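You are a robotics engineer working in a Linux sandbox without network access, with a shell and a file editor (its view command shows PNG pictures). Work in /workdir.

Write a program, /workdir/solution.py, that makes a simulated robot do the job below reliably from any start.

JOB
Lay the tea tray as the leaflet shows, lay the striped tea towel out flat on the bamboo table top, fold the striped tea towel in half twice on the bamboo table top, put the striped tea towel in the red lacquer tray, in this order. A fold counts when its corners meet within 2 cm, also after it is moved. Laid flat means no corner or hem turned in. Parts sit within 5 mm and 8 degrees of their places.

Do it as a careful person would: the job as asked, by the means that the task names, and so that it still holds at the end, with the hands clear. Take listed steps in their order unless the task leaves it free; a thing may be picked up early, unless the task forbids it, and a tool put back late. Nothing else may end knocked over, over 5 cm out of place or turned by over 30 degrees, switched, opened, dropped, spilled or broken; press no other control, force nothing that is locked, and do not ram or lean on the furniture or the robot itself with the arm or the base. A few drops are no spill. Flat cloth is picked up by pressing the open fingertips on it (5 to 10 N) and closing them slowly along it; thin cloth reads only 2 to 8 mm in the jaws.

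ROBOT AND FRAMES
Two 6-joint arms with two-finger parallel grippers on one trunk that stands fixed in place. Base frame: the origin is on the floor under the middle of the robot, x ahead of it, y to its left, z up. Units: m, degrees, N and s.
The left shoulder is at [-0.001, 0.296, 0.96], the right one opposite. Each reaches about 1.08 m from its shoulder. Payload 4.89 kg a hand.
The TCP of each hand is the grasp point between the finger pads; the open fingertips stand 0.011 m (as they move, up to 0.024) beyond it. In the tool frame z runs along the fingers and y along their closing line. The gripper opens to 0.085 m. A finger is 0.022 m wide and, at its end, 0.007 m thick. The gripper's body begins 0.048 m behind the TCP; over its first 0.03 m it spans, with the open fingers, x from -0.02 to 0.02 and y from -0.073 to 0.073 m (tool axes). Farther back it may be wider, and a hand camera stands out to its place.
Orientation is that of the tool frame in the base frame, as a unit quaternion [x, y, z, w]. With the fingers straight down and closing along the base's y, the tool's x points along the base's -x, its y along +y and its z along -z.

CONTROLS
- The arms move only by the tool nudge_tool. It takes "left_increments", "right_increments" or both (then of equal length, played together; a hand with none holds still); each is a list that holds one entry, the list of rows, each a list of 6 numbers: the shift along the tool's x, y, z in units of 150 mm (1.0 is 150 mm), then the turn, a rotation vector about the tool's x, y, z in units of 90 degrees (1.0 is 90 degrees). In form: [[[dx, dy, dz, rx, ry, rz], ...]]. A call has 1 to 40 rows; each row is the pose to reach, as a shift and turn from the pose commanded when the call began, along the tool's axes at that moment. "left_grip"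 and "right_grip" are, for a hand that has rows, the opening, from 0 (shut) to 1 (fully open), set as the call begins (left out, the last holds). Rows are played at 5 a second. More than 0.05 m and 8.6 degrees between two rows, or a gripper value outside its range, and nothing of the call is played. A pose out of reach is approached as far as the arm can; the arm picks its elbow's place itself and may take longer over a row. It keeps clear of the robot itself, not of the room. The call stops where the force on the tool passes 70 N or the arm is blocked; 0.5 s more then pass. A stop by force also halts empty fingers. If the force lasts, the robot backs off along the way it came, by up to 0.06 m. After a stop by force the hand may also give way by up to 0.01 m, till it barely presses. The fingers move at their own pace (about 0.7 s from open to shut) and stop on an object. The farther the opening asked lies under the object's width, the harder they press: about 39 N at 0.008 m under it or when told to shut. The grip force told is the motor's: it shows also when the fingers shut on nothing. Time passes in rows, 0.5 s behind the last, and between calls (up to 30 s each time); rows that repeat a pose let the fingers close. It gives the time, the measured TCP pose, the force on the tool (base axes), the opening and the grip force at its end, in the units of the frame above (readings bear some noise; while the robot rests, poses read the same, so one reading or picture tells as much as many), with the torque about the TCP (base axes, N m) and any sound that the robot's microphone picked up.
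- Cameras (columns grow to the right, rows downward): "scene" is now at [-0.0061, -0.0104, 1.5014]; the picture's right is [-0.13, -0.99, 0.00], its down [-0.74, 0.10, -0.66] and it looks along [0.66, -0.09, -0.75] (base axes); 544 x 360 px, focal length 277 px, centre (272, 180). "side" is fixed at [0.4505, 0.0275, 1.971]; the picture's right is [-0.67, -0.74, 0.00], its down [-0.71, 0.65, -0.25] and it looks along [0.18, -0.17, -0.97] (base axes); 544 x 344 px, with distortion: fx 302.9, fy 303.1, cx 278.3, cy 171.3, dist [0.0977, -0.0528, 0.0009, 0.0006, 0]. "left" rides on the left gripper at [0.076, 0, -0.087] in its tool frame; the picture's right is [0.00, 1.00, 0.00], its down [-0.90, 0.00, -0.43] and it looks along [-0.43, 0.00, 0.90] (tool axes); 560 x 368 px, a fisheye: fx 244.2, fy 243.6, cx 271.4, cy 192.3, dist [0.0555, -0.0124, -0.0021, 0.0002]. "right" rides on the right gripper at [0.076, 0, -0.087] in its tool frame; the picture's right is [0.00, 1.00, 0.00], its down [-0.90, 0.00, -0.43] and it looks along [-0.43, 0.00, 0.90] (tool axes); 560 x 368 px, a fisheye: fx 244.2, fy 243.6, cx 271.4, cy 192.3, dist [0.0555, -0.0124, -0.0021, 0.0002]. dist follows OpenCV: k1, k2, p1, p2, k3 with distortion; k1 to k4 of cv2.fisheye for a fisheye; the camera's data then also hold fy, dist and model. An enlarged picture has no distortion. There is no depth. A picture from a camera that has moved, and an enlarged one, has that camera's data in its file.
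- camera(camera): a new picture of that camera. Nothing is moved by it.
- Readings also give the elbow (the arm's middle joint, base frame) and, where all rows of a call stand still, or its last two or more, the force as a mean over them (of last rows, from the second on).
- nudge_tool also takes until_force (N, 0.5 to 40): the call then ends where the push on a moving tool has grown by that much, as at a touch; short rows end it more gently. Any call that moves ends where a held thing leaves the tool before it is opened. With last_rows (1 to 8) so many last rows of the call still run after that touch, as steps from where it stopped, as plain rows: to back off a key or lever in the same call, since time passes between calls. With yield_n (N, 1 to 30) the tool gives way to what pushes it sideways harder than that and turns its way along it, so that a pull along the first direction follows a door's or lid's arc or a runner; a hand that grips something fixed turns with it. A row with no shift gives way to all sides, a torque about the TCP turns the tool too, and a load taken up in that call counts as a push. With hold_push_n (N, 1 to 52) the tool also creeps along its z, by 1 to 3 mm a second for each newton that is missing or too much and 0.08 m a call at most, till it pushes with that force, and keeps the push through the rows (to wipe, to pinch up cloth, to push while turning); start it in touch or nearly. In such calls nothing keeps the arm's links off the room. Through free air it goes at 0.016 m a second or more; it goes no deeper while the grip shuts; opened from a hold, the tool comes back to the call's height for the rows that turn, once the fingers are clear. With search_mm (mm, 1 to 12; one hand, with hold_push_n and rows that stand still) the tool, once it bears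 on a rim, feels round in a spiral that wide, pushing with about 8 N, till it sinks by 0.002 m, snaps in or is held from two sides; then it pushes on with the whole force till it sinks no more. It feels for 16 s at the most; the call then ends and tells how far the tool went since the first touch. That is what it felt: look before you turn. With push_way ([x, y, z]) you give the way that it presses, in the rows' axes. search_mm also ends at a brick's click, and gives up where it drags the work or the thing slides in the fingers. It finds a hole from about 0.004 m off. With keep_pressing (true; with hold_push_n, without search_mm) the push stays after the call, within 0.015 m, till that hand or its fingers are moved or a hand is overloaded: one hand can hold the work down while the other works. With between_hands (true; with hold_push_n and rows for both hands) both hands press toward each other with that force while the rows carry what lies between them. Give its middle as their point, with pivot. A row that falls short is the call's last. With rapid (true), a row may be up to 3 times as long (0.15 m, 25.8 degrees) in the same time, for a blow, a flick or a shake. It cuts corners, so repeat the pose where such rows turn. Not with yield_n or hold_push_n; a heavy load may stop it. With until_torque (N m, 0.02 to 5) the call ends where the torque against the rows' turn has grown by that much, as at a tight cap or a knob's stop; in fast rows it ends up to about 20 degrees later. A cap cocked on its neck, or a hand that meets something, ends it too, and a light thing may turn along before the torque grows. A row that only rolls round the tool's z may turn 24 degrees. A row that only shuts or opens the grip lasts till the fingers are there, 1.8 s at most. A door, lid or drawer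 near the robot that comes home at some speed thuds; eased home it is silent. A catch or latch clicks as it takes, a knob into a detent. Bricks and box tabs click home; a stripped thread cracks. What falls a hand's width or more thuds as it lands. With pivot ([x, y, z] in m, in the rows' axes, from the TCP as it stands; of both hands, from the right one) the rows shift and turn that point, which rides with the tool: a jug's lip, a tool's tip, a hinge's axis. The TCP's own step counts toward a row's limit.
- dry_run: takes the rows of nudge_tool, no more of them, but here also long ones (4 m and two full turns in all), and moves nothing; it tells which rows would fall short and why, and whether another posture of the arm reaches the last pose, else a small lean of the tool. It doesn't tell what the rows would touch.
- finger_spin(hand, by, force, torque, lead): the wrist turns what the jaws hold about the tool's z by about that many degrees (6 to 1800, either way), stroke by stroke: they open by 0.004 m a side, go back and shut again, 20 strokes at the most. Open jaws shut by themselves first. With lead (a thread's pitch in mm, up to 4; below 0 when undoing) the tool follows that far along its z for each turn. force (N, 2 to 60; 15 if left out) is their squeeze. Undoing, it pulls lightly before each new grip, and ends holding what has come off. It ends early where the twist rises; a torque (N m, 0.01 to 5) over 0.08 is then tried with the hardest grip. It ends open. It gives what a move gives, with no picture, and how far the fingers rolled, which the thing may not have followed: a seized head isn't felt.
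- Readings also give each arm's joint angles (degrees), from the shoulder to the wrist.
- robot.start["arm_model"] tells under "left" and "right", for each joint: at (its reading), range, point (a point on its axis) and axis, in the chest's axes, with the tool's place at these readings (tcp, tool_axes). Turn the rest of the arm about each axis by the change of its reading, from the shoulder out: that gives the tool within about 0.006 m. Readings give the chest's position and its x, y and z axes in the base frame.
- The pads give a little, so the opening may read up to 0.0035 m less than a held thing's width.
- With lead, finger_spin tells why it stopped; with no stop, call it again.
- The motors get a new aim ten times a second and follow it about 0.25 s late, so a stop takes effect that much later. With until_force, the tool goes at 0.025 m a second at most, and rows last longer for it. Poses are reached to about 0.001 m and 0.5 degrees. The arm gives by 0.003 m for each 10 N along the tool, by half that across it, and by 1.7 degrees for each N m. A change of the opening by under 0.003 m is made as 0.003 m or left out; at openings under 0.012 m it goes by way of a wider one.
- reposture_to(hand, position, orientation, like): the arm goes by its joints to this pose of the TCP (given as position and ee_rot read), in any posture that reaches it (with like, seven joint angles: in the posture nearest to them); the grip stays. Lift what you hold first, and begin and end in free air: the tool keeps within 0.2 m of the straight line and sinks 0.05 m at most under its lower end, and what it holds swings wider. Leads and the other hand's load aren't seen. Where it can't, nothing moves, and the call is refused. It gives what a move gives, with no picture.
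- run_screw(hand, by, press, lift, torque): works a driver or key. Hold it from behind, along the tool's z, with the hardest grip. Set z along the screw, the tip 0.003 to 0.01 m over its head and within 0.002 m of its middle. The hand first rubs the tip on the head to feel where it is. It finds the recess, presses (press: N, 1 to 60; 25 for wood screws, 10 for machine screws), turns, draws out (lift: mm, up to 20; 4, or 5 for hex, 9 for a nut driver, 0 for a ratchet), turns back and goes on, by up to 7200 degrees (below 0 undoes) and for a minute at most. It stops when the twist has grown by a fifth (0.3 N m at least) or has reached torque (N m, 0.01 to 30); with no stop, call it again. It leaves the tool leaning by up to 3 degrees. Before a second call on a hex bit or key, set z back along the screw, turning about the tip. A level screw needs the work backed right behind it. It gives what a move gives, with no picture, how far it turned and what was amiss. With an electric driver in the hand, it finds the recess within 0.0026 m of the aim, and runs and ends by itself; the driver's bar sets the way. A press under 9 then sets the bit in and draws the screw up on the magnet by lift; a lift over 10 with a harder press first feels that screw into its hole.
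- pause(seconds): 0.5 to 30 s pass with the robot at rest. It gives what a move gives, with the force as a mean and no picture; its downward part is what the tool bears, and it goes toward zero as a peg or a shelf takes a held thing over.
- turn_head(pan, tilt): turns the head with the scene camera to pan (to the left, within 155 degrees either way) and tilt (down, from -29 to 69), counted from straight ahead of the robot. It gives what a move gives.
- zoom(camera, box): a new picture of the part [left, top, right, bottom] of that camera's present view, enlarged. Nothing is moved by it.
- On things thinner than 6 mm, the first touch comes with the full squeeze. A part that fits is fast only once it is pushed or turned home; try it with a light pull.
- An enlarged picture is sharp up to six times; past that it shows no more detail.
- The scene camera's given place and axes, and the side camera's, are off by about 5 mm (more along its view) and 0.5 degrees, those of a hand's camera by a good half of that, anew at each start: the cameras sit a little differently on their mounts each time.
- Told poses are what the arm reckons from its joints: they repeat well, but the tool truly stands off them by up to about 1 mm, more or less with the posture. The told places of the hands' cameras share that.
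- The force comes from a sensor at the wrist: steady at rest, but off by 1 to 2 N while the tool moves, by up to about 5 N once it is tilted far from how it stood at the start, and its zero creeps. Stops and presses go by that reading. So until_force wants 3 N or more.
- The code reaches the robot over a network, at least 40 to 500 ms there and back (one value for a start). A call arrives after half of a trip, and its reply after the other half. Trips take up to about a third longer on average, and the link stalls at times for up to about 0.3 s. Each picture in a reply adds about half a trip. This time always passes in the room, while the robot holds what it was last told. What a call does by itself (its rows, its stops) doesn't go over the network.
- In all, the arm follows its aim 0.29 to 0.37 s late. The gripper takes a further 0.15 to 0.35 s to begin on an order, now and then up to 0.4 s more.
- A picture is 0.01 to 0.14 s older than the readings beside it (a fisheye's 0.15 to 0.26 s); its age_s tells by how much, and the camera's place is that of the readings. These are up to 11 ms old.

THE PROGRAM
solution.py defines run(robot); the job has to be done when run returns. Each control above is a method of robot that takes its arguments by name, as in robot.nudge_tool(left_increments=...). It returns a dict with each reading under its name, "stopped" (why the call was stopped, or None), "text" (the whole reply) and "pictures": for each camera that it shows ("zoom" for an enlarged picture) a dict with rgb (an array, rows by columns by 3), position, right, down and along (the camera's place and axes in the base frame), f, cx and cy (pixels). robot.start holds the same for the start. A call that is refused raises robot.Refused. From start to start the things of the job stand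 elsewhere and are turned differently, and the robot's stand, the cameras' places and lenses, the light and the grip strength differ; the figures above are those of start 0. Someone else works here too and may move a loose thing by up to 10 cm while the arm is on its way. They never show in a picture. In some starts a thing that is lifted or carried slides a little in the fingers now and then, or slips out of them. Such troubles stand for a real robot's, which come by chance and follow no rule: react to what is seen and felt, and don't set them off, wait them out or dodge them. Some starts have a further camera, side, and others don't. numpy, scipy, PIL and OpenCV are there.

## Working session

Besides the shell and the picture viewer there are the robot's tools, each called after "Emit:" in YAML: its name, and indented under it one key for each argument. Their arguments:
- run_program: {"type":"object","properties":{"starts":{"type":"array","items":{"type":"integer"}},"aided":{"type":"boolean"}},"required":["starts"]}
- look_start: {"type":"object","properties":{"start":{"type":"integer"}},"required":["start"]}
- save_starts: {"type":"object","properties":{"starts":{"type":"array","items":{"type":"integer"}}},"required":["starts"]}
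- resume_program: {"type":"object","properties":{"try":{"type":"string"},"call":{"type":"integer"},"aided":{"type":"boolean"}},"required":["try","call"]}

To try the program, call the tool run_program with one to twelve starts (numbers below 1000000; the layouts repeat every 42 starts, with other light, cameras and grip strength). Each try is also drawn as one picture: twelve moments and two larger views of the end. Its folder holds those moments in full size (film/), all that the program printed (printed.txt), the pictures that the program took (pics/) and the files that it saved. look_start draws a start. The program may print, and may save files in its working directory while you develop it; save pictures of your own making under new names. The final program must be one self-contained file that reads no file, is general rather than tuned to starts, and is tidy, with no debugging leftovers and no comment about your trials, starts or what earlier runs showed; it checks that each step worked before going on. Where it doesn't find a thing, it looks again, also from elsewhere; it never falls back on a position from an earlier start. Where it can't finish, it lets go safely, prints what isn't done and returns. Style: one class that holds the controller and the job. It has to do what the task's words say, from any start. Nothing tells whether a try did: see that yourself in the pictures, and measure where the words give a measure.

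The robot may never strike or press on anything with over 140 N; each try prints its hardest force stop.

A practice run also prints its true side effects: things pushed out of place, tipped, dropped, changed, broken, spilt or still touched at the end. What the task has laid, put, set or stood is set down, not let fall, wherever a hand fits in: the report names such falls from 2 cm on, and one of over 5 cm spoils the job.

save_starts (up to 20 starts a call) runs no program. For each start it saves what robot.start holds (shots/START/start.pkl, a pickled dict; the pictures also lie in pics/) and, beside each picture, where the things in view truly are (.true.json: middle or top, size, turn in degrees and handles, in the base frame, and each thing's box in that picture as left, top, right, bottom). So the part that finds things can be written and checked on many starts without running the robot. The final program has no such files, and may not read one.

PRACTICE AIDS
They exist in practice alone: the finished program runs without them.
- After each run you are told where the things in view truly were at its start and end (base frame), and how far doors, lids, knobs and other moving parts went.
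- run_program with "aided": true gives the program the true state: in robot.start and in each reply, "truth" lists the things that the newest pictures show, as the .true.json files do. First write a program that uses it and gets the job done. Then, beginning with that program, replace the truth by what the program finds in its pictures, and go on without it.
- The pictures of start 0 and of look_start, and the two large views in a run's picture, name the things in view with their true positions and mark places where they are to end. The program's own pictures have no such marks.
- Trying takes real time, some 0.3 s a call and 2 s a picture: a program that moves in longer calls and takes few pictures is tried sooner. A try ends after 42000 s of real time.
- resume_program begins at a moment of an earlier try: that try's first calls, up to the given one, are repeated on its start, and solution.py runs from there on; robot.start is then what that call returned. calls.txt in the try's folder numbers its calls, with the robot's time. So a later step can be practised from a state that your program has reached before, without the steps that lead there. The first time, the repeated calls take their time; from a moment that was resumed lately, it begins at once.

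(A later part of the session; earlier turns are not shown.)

Emit:
run_program:
  starts: [253,257,258,260,265,266,267,269,270,272,273,274]
  aided: true

```text
start 253: the program ran to its end; ended at 789 s after 352 calls; force stops 0; side effects: none; picture: runs/066_start253/film.png
truly, at the start (base frame, m): clay teapot middle [0.612, -0.509, 0.767], turned -91.0 degrees; teapot lid middle [0.52, -0.518, 0.754], turned 174.0 degrees; small tea cup middle [0.673, -0.272, 0.756], turned -68.0 degrees; small tea cup middle [0.524, -0.298, 0.756], turned -47.0 degrees; small tea cup middle [0.536, -0.39, 0.756], turned 178.0 degrees; striped tea towel middle [0.709, -0.121, 0.761], its own corners [[0.694, -0.012, 0.741], [0.674, -0.132, 0.741], [0.745, -0.236, 0.741], [0.816, -0.028, 0.752]], 24% lying open; bamboo table top top [0.784, -0.12, 0.74], turned -90.0 degrees; towel tray top [0.742, 0.211, 0.744], turned -95.0 degrees; red lacquer tray middle [0.742, 0.211, 0.749], turned -95.0 degrees; tea tray middle [0.734, -0.435, 0.751], turned -90.0 degrees
truly, at the end (base frame, m): clay teapot middle [0.733, -0.495, 0.785], turned -90.0 degrees; teapot lid middle [0.734, -0.495, 0.82], turned 174.0 degrees; small tea cup middle [0.76, -0.388, 0.774], turned -70.0 degrees; small tea cup middle [0.7, -0.356, 0.774], turned -47.0 degrees; small tea cup middle [0.701, -0.42, 0.774], turned 178.0 degrees; striped tea towel middle [0.75, 0.211, 0.749], its own corners [[0.817, 0.299, 0.749], [0.815, 0.29, 0.747], [0.828, 0.286, 0.758], [0.83, 0.282, 0.745]], 26% lying open; bamboo table top top [0.784, -0.12, 0.74], turned -90.0 degrees; towel tray top [0.742, 0.211, 0.744], turned -95.0 degrees; red lacquer tray middle [0.742, 0.211, 0.749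], turned -95.0 degrees; tea tray middle [0.734, -0.435, 0.751], turned -90.0 degrees

start 257: the program ran to its end; ended at 1095 s after 444 calls; force stops 0; side effects: none; picture: runs/066_start257/film.png
truly, at the start (base frame, m): clay teapot middle [0.679, -0.547, 0.767], turned 61.0 degrees; teapot lid middle [0.572, -0.613, 0.754], turned 145.0 degrees; small tea cup middle [0.552, -0.524, 0.756], turned 69.0 degrees; small tea cup middle [0.609, -0.358, 0.756], turned 66.0 degrees; small tea cup middle [0.712, -0.301, 0.756], turned 77.0 degrees; striped tea towel middle [0.787, -0.189, 0.76], its own corners [[0.755, -0.068, 0.741], [0.753, -0.191, 0.741], [0.815, -0.295, 0.741], [0.907, -0.181, 0.741]], 24% lying open; bamboo table top top [0.884, -0.22, 0.74], turned -90.0 degrees; towel tray top [0.781, 0.077, 0.744], turned -109.0 degrees; red lacquer tray middle [0.781, 0.077, 0.749], turned -109.0 degrees
truly, at the end (base frame, m): clay teapot middle [0.834, -0.594, 0.785], turned -90.0 degrees; teapot lid middle [0.833, -0.593, 0.82], turned 145.0 degrees; small tea cup middle [0.801, -0.517, 0.774], turned 65.0 degrees; small tea cup middle [0.8, -0.457, 0.774], turned 68.0 degrees; small tea cup middle [0.861, -0.486, 0.774], turned 78.0 degrees; striped tea towel middle [0.738, -0.246, 0.742], its own corners [[0.916, -0.389, 0.741], [0.562, -0.392, 0.741], [0.56, -0.1, 0.742], [0.9, -0.116, 0.748]], 99% lying open; bamboo table top top [0.884, -0.22, 0.74], turned -90.0 degrees; towel tray top [0.781, 0.077, 0.744], turned -109.0 degrees; red lacquer tray middle [0.781, 0.077, 0.749], turned -109.0 degrees; leaflet middle [1.043, -0.332, 0.873], turned -84.0 degrees

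start 258: the program ran to its end; ended at 1178 s after 447 calls; force stops 0; side effects: none; picture: runs/066_start258/film.png
truly, at the start (base frame, m): clay teapot middle [0.687, -0.609, 0.767], turned 62.0 degrees; teapot lid middle [0.559, -0.62, 0.754], turned -34.0 degrees; small tea cup middle [0.581, -0.49, 0.756], turned -111.0 degrees; small tea cup middle [0.666, -0.449, 0.756], turned 121.0 degrees; small tea cup middle [0.772, -0.358, 0.756], turned 86.0 degrees; striped tea towel middle [0.81, -0.229, 0.762], its own corners [[0.774, -0.117, 0.741], [0.774, -0.245, 0.741], [0.854, -0.331, 0.741], [0.926, -0.161, 0.751]], 25% lying open; bamboo table top top [0.884, -0.22, 0.74], turned -90.0 degrees; towel tray top [0.725, 0.075, 0.744], turned -86.0 degrees; red lacquer tray middle [0.725, 0.075, 0.749], turned -86.0 degrees
truly, at the end (base frame, m): clay teapot middle [0.833, -0.594, 0.785], turned -90.0 degrees; teapot lid middle [0.832, -0.594, 0.82], turned -35.0 degrees; small tea cup middle [0.799, -0.455, 0.774], turned -111.0 degrees; small tea cup middle [0.859, -0.487, 0.774], turned 121.0 degrees; small tea cup middle [0.8, -0.518, 0.774], turned 86.0 degrees; striped tea towel middle [0.731, -0.307, 0.754], its own corners [[0.741, -0.355, 0.748], [0.818, -0.326, 0.767], [0.866, -0.234, 0.754], [0.753, -0.187, 0.741]], 30% lying open; bamboo table top top [0.884, -0.22, 0.74], turned -90.0 degrees; towel tray top [0.725, 0.076, 0.744], turned -86.0 degrees; red lacquer tray middle [0.725, 0.076, 0.749], turned -86.0 degrees; leaflet middle [1.034, -0.377, 0.873], turned -86.0 degrees

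start 260: the program ran to its end; ended at 692 s after 314 calls; force stops 0; side effects: none; picture: runs/066_start260/film.png
truly, at the start (base frame, m): clay teapot middle [0.593, -0.569, 0.767], turned -103.0 degrees; teapot lid middle [0.478, -0.639, 0.754], turned 170.0 degrees; small tea cup middle [0.502, -0.568, 0.756], turned -91.0 degrees; small tea cup middle [0.572, -0.383, 0.756], turned -13.0 degrees; small tea cup middle [0.5, -0.295, 0.756], turned -27.0 degrees; striped tea towel middle [0.749, -0.217, 0.761], its own corners [[0.777, -0.1, 0.741], [0.714, -0.203, 0.741], [0.746, -0.324, 0.741], [0.808, -0.193, 0.769]], 22% lying open; bamboo table top top [0.784, -0.22, 0.74], turned -90.0 degrees; towel tray top [0.585, 0.105, 0.744], turned -95.0 degrees; tea tray middle [0.734, -0.535, 0.751], turned -90.0 degrees; red lacquer tray middle [0.585, 0.105, 0.749], turned -95.0 degrees
truly, at the end (base frame, m): clay teapot middle [0.732, -0.595, 0.785], turned -91.0 degrees; teapot lid middle [0.731, -0.595, 0.82], turned 170.0 degrees; small tea cup middle [0.7, -0.518, 0.774], turned -91.0 degrees; small tea cup middle [0.759, -0.487, 0.774], turned -14.0 degrees; small tea cup middle [0.699, -0.454, 0.774], turned -27.0 degrees; striped tea towel middle [0.582, 0.107, 0.748], its own corners [[0.662, 0.184, 0.745], [0.651, 0.187, 0.754], [0.664, 0.181, 0.753], [0.653, 0.183, 0.754]], 26% lying open; bamboo table top top [0.784, -0.22, 0.74], turned -90.0 degrees; towel tray top [0.585, 0.105, 0.744], turned -95.0 degrees; red lacquer tray middle [0.585, 0.105, 0.749], turned -95.0 degrees; tea tray middle [0.734, -0.535, 0.751], turned -90.0 degrees

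start 265: the program ran to its end; ended at 1190 s after 494 calls; force stops 0; side effects: none; picture: runs/066_start265/film.png
truly, at the start (base frame, m): clay teapot middle [0.546, -0.538, 0.767], turned -94.0 degrees; teapot lid middle [0.448, -0.578, 0.754], turned 37.0 degrees; small tea cup middle [0.445, -0.483, 0.756], turned 44.0 degrees; small tea cup middle [0.558, -0.32, 0.756], turned -103.0 degrees; small tea cup middle [0.47, -0.365, 0.756], turned -71.0 degrees; striped tea towel middle [0.715, -0.18, 0.762], its own corners [[0.69, -0.063, 0.741], [0.679, -0.193, 0.741], [0.737, -0.295, 0.741], [0.78, -0.136, 0.782]], 22% lying open; towel tray top [0.619, 0.125, 0.744], turned -114.0 degrees; red lacquer tray middle [0.619, 0.125, 0.749], turned -114.0 degrees
truly, at the end (base frame, m): clay teapot middle [0.682, -0.552, 0.785], turned -93.0 degrees; teapot lid middle [0.681, -0.552, 0.82], turned 34.0 degrees; small tea cup middle [0.654, -0.477, 0.774], turned 40.0 degrees; small tea cup middle [0.715, -0.448, 0.774], turned -106.0 degrees; small tea cup middle [0.657, -0.412, 0.774], turned -75.0 degrees; striped tea towel middle [0.586, -0.314, 0.754], its own corners [[0.599, -0.213, 0.743], [0.488, -0.365, 0.741], [0.533, -0.187, 0.76], [0.659, -0.283, 0.741]], 30% lying open; bamboo table top top [0.734, -0.17, 0.74], turned -90.0 degrees; towel tray top [0.619, 0.125, 0.744], turned -114.0 degrees; red lacquer tray middle [0.619, 0.125, 0.749], turned -114.0 degrees

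start 266: the program ran to its end; ended at 1087 s after 443 calls; force stops 0; side effects: none; picture: runs/066_start266/film.png
truly, at the start (base frame, m): clay teapot middle [0.64, -0.559, 0.767], turned -88.0 degrees; teapot lid middle [0.525, -0.536, 0.754], turned -85.0 degrees; small tea cup middle [0.596, -0.406, 0.756], turned -86.0 degrees; small tea cup middle [0.602, -0.247, 0.756], turned 7.0 degrees; small tea cup middle [0.749, -0.318, 0.756], turned -84.0 degrees; striped tea towel middle [0.713, -0.175, 0.761], its own corners [[0.707, -0.059, 0.741], [0.666, -0.169, 0.742], [0.731, -0.289, 0.741], [0.844, -0.13, 0.759]], 26% lying open; bamboo table top top [0.834, -0.17, 0.74], turned -90.0 degrees; towel tray top [0.759, 0.112, 0.744], turned -93.0 degrees; tea tray middle [0.784, -0.485, 0.751], turned -90.0 degrees; red lacquer tray middle [0.759, 0.112, 0.749], turned -93.0 degrees
truly, at the end (base frame, m): clay teapot middle [0.785, -0.544, 0.785], turned -90.0 degrees; teapot lid middle [0.786, -0.544, 0.82], turned -85.0 degrees; small tea cup middle [0.749, -0.468, 0.774], turned -86.0 degrees; small tea cup middle [0.751, -0.406, 0.774], turned 6.0 degrees; small tea cup middle [0.81, -0.438, 0.774], turned -85.0 degrees; striped tea towel middle [0.761, 0.119, 0.748], its own corners [[0.833, 0.197, 0.745], [0.83, 0.197, 0.754], [0.833, 0.201, 0.756], [0.829, 0.199, 0.757]], 26% lying open; bamboo table top top [0.834, -0.17, 0.74], turned -90.0 degrees; towel tray top [0.759, 0.112, 0.744], turned -93.0 degrees; red lacquer tray middle [0.759, 0.112, 0.749], turned -93.0 degrees; tea tray middle [0.784, -0.485, 0.751], turned -90.0 degrees

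start 267: the program ran to its end; ended at 1103 s after 439 calls; force stops 0; side effects: none; picture: runs/066_start267/film.png
truly, at the start (base frame, m): clay teapot middle [0.6, -0.49, 0.767], turned -90.0 degrees; teapot lid middle [0.509, -0.261, 0.754], turned 174.0 degrees; small tea cup middle [0.521, -0.418, 0.756], turned 170.0 degrees; small tea cup middle [0.614, -0.352, 0.756], turned 161.0 degrees; small tea cup middle [0.492, -0.526, 0.756], turned 140.0 degrees; striped tea towel middle [0.689, -0.174, 0.761], its own corners [[0.697, -0.067, 0.741], [0.645, -0.171, 0.741], [0.699, -0.297, 0.741], [0.8, -0.113, 0.741]], 25% lying open; bamboo table top top [0.784, -0.12, 0.74], turned -90.0 degrees; towel tray top [0.617, 0.18, 0.744], turned -109.0 degrees; red lacquer tray middle [0.617, 0.18, 0.749], turned -109.0 degrees; tea tray middle [0.734, -0.435, 0.751], turned -90.0 degrees
truly, at the end (base frame, m): clay teapot middle [0.733, -0.495, 0.785], turned -90.0 degrees; teapot lid middle [0.733, -0.494, 0.82], turned 173.0 degrees; small tea cup middle [0.7, -0.419, 0.774], turned 170.0 degrees; small tea cup middle [0.759, -0.388, 0.774], turned 161.0 degrees; small tea cup middle [0.701, -0.358, 0.774], turned 140.0 degrees; striped tea towel middle [0.619, 0.186, 0.748], its own corners [[0.716, 0.234, 0.745], [0.711, 0.234, 0.757], [0.711, 0.241, 0.764], [0.692, 0.234, 0.752]], 26% lying open; bamboo table top top [0.784, -0.12, 0.74], turned -90.0 degrees; towel tray top [0.617, 0.18, 0.744], turned -109.0 degrees; red lacquer tray middle [0.617, 0.18, 0.749], turned -109.0 degrees; tea tray middle [0.734, -0.435, 0.751], turned -90.0 degrees

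start 269: the program ran to its end; ended at 927 s after 404 calls; force stops 0; side effects: none; picture: runs/066_start269/film.png
truly, at the start (base frame, m): clay teapot middle [0.679, -0.556, 0.767], turned -101.0 degrees; teapot lid middle [0.583, -0.567, 0.754], turned 85.0 degrees; small tea cup middle [0.581, -0.428, 0.756], turned 78.0 degrees; small tea cup middle [0.705, -0.418, 0.756], turned 106.0 degrees; small tea cup middle [0.616, -0.323, 0.756], turned -90.0 degrees; striped tea towel middle [0.746, -0.121, 0.76], its own corners [[0.762, -0.004, 0.741], [0.703, -0.107, 0.742], [0.754, -0.238, 0.741], [0.842, -0.033, 0.76]], 23% lying open; bamboo table top top [0.884, -0.17, 0.74], turned -90.0 degrees; towel tray top [0.793, 0.146, 0.744], turned -102.0 degrees; red lacquer tray middle [0.793, 0.146, 0.749], turned -102.0 degrees
truly, at the end (base frame, m): clay teapot middle [0.834, -0.545, 0.785], turned -92.0 degrees; teapot lid middle [0.833, -0.544, 0.82], turned 86.0 degrees; small tea cup middle [0.799, -0.466, 0.774], turned 83.0 degrees; small tea cup middle [0.859, -0.436, 0.774], turned 107.0 degrees; small tea cup middle [0.801, -0.404, 0.774], turned -87.0 degrees; striped tea towel middle [0.799, 0.149, 0.749], its own corners [[0.885, 0.218, 0.75], [0.878, 0.219, 0.748], [0.88, 0.218, 0.764], [0.882, 0.22, 0.751]], 26% lying open; bamboo table top top [0.884, -0.17, 0.74], turned -90.0 degrees; towel tray top [0.793, 0.146, 0.744], turned -102.0 degrees; red lacquer tray middle [0.793, 0.146, 0.749], turned -102.0 degrees; tea tray middle [0.834, -0.485, 0.751], turned -90.0 degrees

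start 270: the program ran to its end; ended at 781 s after 314 calls; force stops 0; side effects: none; picture: runs/066_start270/film.png
truly, at the start (base frame, m): clay teapot middle [0.607, -0.545, 0.767], turned -95.0 degrees; teapot lid middle [0.492, -0.556, 0.754], turned -85.0 degrees; small tea cup middle [0.489, -0.401, 0.756], turned -76.0 degrees; small tea cup middle [0.57, -0.404, 0.756], turned 63.0 degrees; small tea cup middle [0.528, -0.31, 0.756], turned -56.0 degrees; striped tea towel middle [0.745, -0.158, 0.762], its own corners [[0.713, -0.049, 0.741], [0.713, -0.171, 0.742], [0.782, -0.264, 0.741], [0.757, -0.107, 0.767]], 20% lying open; bamboo table top top [0.784, -0.17, 0.74], turned -90.0 degrees; towel tray top [0.626, 0.116, 0.744], turned -81.0 degrees; red lacquer tray middle [0.626, 0.116, 0.749], turned -81.0 degrees; tea tray middle [0.734, -0.485, 0.751], turned -90.0 degrees
truly, at the end (base frame, m): clay teapot middle [0.733, -0.546, 0.785], turned -90.0 degrees; teapot lid middle [0.732, -0.545, 0.82], turned -85.0 degrees; small tea cup middle [0.699, -0.468, 0.774], turned -76.0 degrees; small tea cup middle [0.758, -0.438, 0.774], turned 63.0 degrees; small tea cup middle [0.7, -0.406, 0.774], turned -56.0 degrees; striped tea towel middle [0.625, 0.118, 0.748], its own corners [[0.685, 0.207, 0.745], [0.682, 0.206, 0.754], [0.678, 0.214, 0.754], [0.675, 0.214, 0.755]], 26% lying open; bamboo table top top [0.784, -0.17, 0.74], turned -90.0 degrees; towel tray top [0.626, 0.116, 0.744], turned -81.0 degrees; red lacquer tray middle [0.626, 0.116, 0.749], turned -81.0 degrees; tea tray middle [0.734, -0.485, 0.751], turned -90.0 degrees

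start 272: the program ran to its end; ended at 547 s after 254 calls; force stops 0; side effects: none; picture: runs/066_start272/film.png
truly, at the start (base frame, m): clay teapot middle [0.634, -0.532, 0.767], turned -67.0 degrees; teapot lid middle [0.526, -0.587, 0.754], turned -65.0 degrees; small tea cup middle [0.56, -0.379, 0.756], turned -168.0 degrees; small tea cup middle [0.669, -0.343, 0.756], turned 90.0 degrees; small tea cup middle [0.652, -0.415, 0.756], turned -90.0 degrees; striped tea towel middle [0.719, -0.133, 0.763], its own corners [[0.761, -0.029, 0.741], [0.679, -0.122, 0.741], [0.7, -0.248, 0.741], [0.835, -0.099, 0.766]], 22% lying open; bamboo table top top [0.834, -0.17, 0.74], turned -90.0 degrees; towel tray top [0.641, 0.124, 0.744], turned -98.0 degrees; red lacquer tray middle [0.641, 0.124, 0.749], turned -98.0 degrees
truly, at the end (base frame, m): clay teapot middle [0.783, -0.546, 0.785], turned -90.0 degrees; teapot lid middle [0.784, -0.545, 0.82], turned -65.0 degrees; small tea cup middle [0.75, -0.406, 0.774], turned -169.0 degrees; small tea cup middle [0.75, -0.469, 0.774], turned 89.0 degrees; small tea cup middle [0.81, -0.438, 0.774], turned -91.0 degrees; striped tea towel middle [0.64, 0.129, 0.748], its own corners [[0.718, 0.199, 0.745], [0.718, 0.203, 0.747], [0.719, 0.205, 0.748], [0.716, 0.204, 0.75]], 26% lying open; bamboo table top top [0.834, -0.17, 0.74], turned -90.0 degrees; towel tray top [0.641, 0.124, 0.744], turned -98.0 degrees; red lacquer tray middle [0.641, 0.124, 0.749], turned -98.0 degrees; tea tray middle [0.784, -0.485, 0.751], turned -90.0 degrees

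start 273: the program ran to its end; ended at 670 s after 279 calls; force stops 0; side effects: none; picture: runs/066_start273/film.png
truly, at the start (base frame, m): clay teapot middle [0.506, -0.584, 0.767], turned -85.0 degrees; teapot lid middle [0.388, -0.628, 0.754], turned -165.0 degrees; small tea cup middle [0.395, -0.541, 0.756], turned -163.0 degrees; small tea cup middle [0.419, -0.425, 0.756], turned 107.0 degrees; small tea cup middle [0.521, -0.302, 0.756], turned -112.0 degrees; striped tea towel middle [0.554, -0.164, 0.76], its own corners [[0.585, -0.063, 0.741], [0.518, -0.161, 0.741], [0.548, -0.278, 0.741], [0.66, -0.086, 0.741]], 23% lying open; bamboo table top top [0.684, -0.22, 0.74], turned -90.0 degrees; towel tray top [0.555, 0.069, 0.744], turned -98.0 degrees; red lacquer tray middle [0.555, 0.069, 0.749], turned -98.0 degrees
truly, at the end (base frame, m): clay teapot middle [0.633, -0.595, 0.785], turned -90.0 degrees; teapot lid middle [0.632, -0.594, 0.82], turned -166.0 degrees; small tea cup middle [0.66, -0.487, 0.774], turned -163.0 degrees; small tea cup middle [0.6, -0.52, 0.774], turned 108.0 degrees; small tea cup middle [0.599, -0.457, 0.774], turned -83.0 degrees; striped tea towel middle [0.56, 0.073, 0.748], its own corners [[0.633, 0.155, 0.754], [0.64, 0.147, 0.752], [0.641, 0.145, 0.748], [0.638, 0.143, 0.745]], 26% lying open; bamboo table top top [0.684, -0.22, 0.74], turned -90.0 degrees; towel tray top [0.555, 0.069, 0.744], turned -98.0 degrees; red lacquer tray middle [0.555, 0.069, 0.749], turned -98.0 degrees; tea tray middle [0.634, -0.535, 0.751], turned -90.0 degrees

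start 274: the program ran to its end; ended at 652 s after 264 calls; force stops 0; side effects: none; picture: runs/066_start274/film.png
truly, at the start (base frame, m): clay teapot middle [0.596, -0.502, 0.767], turned -88.0 degrees; teapot lid middle [0.599, -0.35, 0.754], turned 174.0 degrees; small tea cup middle [0.596, -0.244, 0.756], turned 74.0 degrees; small tea cup middle [0.481, -0.246, 0.756], turned -175.0 degrees; small tea cup middle [0.52, -0.314, 0.756], turned 89.0 degrees; striped tea towel middle [0.747, -0.055, 0.76], its own corners [[0.727, 0.078, 0.741], [0.71, -0.057, 0.742], [0.765, -0.171, 0.741], [0.852, -0.097, 0.759]], 24% lying open; bamboo table top top [0.784, -0.12, 0.74], turned -90.0 degrees; towel tray top [0.731, 0.19, 0.744], turned -104.0 degrees; tea tray middle [0.734, -0.435, 0.751], turned -90.0 degrees; red lacquer tray middle [0.731, 0.19, 0.749], turned -104.0 degrees
truly, at the end (base frame, m): clay teapot middle [0.735, -0.495, 0.785], turned -90.0 degrees; teapot lid middle [0.735, -0.496, 0.82], turned 174.0 degrees; small tea cup middle [0.76, -0.388, 0.774], turned 75.0 degrees; small tea cup middle [0.702, -0.356, 0.774], turned -176.0 degrees; small tea cup middle [0.699, -0.419, 0.774], turned 89.0 degrees; striped tea towel middle [0.732, 0.191, 0.748], its own corners [[0.816, 0.26, 0.745], [0.812, 0.264, 0.75], [0.823, 0.258, 0.748], [0.812, 0.26, 0.752]], 26% lying open; bamboo table top top [0.784, -0.12, 0.74], turned -90.0 degrees; towel tray top [0.731, 0.19, 0.744], turned -104.0 degrees; red lacquer tray middle [0.731, 0.19, 0.749], turned -104.0 degrees; tea tray middle [0.734, -0.435, 0.751], turned -90.0 degrees
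```

```bash
cd /workdir; python3 dev/f5.py 066 | cut -c1-900
```

```text
253: TEA@92 D O D O F flat@180 s s flat@199 O F flat@237 s flat@248 h12 h12 h20/4 q24/21 q23/20 q34/17 q22/21 TEA@349 **END@350 1519s**
     
257: TEA@120 [133: the towel has left the fingers.] p p D O F D O F D [284: the towel has left the fingers.] p D O D p D O F O F flat@444 KeyError: 'time'
258: TEA@110 D O F flat@168 s flat@179 h14 h14 h14 h14 q20/18 q22/20 q26/22 q26/22 q24/22X [293: the towel came to lie untidily in the] p p p p p D [388: the towel has left the fingers.] p D p p KeyError: 'time'
260: TEA@92 D O F flat@150 s flat@161 O F flat@199 s flat@210 h17/15 h17/14 h17/14 q17/15 q16 q21/15 q15 TEA@311 **END@312 1271s**
     
265: TEA@117 D O F O F D O F flat@271 s D O F flat@335 s flat@346 O F flat@384 s s flat@403 D O D [461: the fingers got no hold of the towel.] p D p KeyError: 'time'
266: TEA@92 D O F flat@150 s s flat@169 O F flat@207 s s flat@226 D O F flat@279 s flat@290 O F flat@328 s flat@339 h21/13 h21/14 h21/13 q15 q14 q20/8 q13 TEA@440 **END@441 2115s**
     
267: TEA@92 D O [138: the towel has left the fingers.] p D p D O F flat@230 s flat@241 [247: the towel has left the fingers.] p D O F flat@316 s s flat@335 h23/20 h23/19 h23/17 q29/28 q29/28 q30/26 q25/24 TEA@436 **END@437 2259s**
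     
269: TEA@88 D O F D [167: the towel has left the fingers.] p D p D O D O F flat@289 s flat@300 h13 h13 h17/8 q19/9 q16 q19/9 q16/7 TEA@401 **END@402 1972s**
     
270: TEA@92 D O F flat@150 s O F flat@199 s flat@210 h20/12 h19/12 h19/11 q16 q16/11 q19/13 q16 TEA@311 **END@312 1420s**
     
272: TEA@92 D O F flat@150 h7 h5 h5 q7 q7 q13 q7 TEA@251 **END@252 1037s**
     
273: TEA@92 D D O F flat@165 h5 h6 h10 q10 q11 q13 q12 q16 TEA@276 **END@277 1215s**
     
274: TEA@92 D O F flat@150 h10 h10 h10 q10 q10 q15 q15 q13 TEA@261 **END@262 1108s**
     
```

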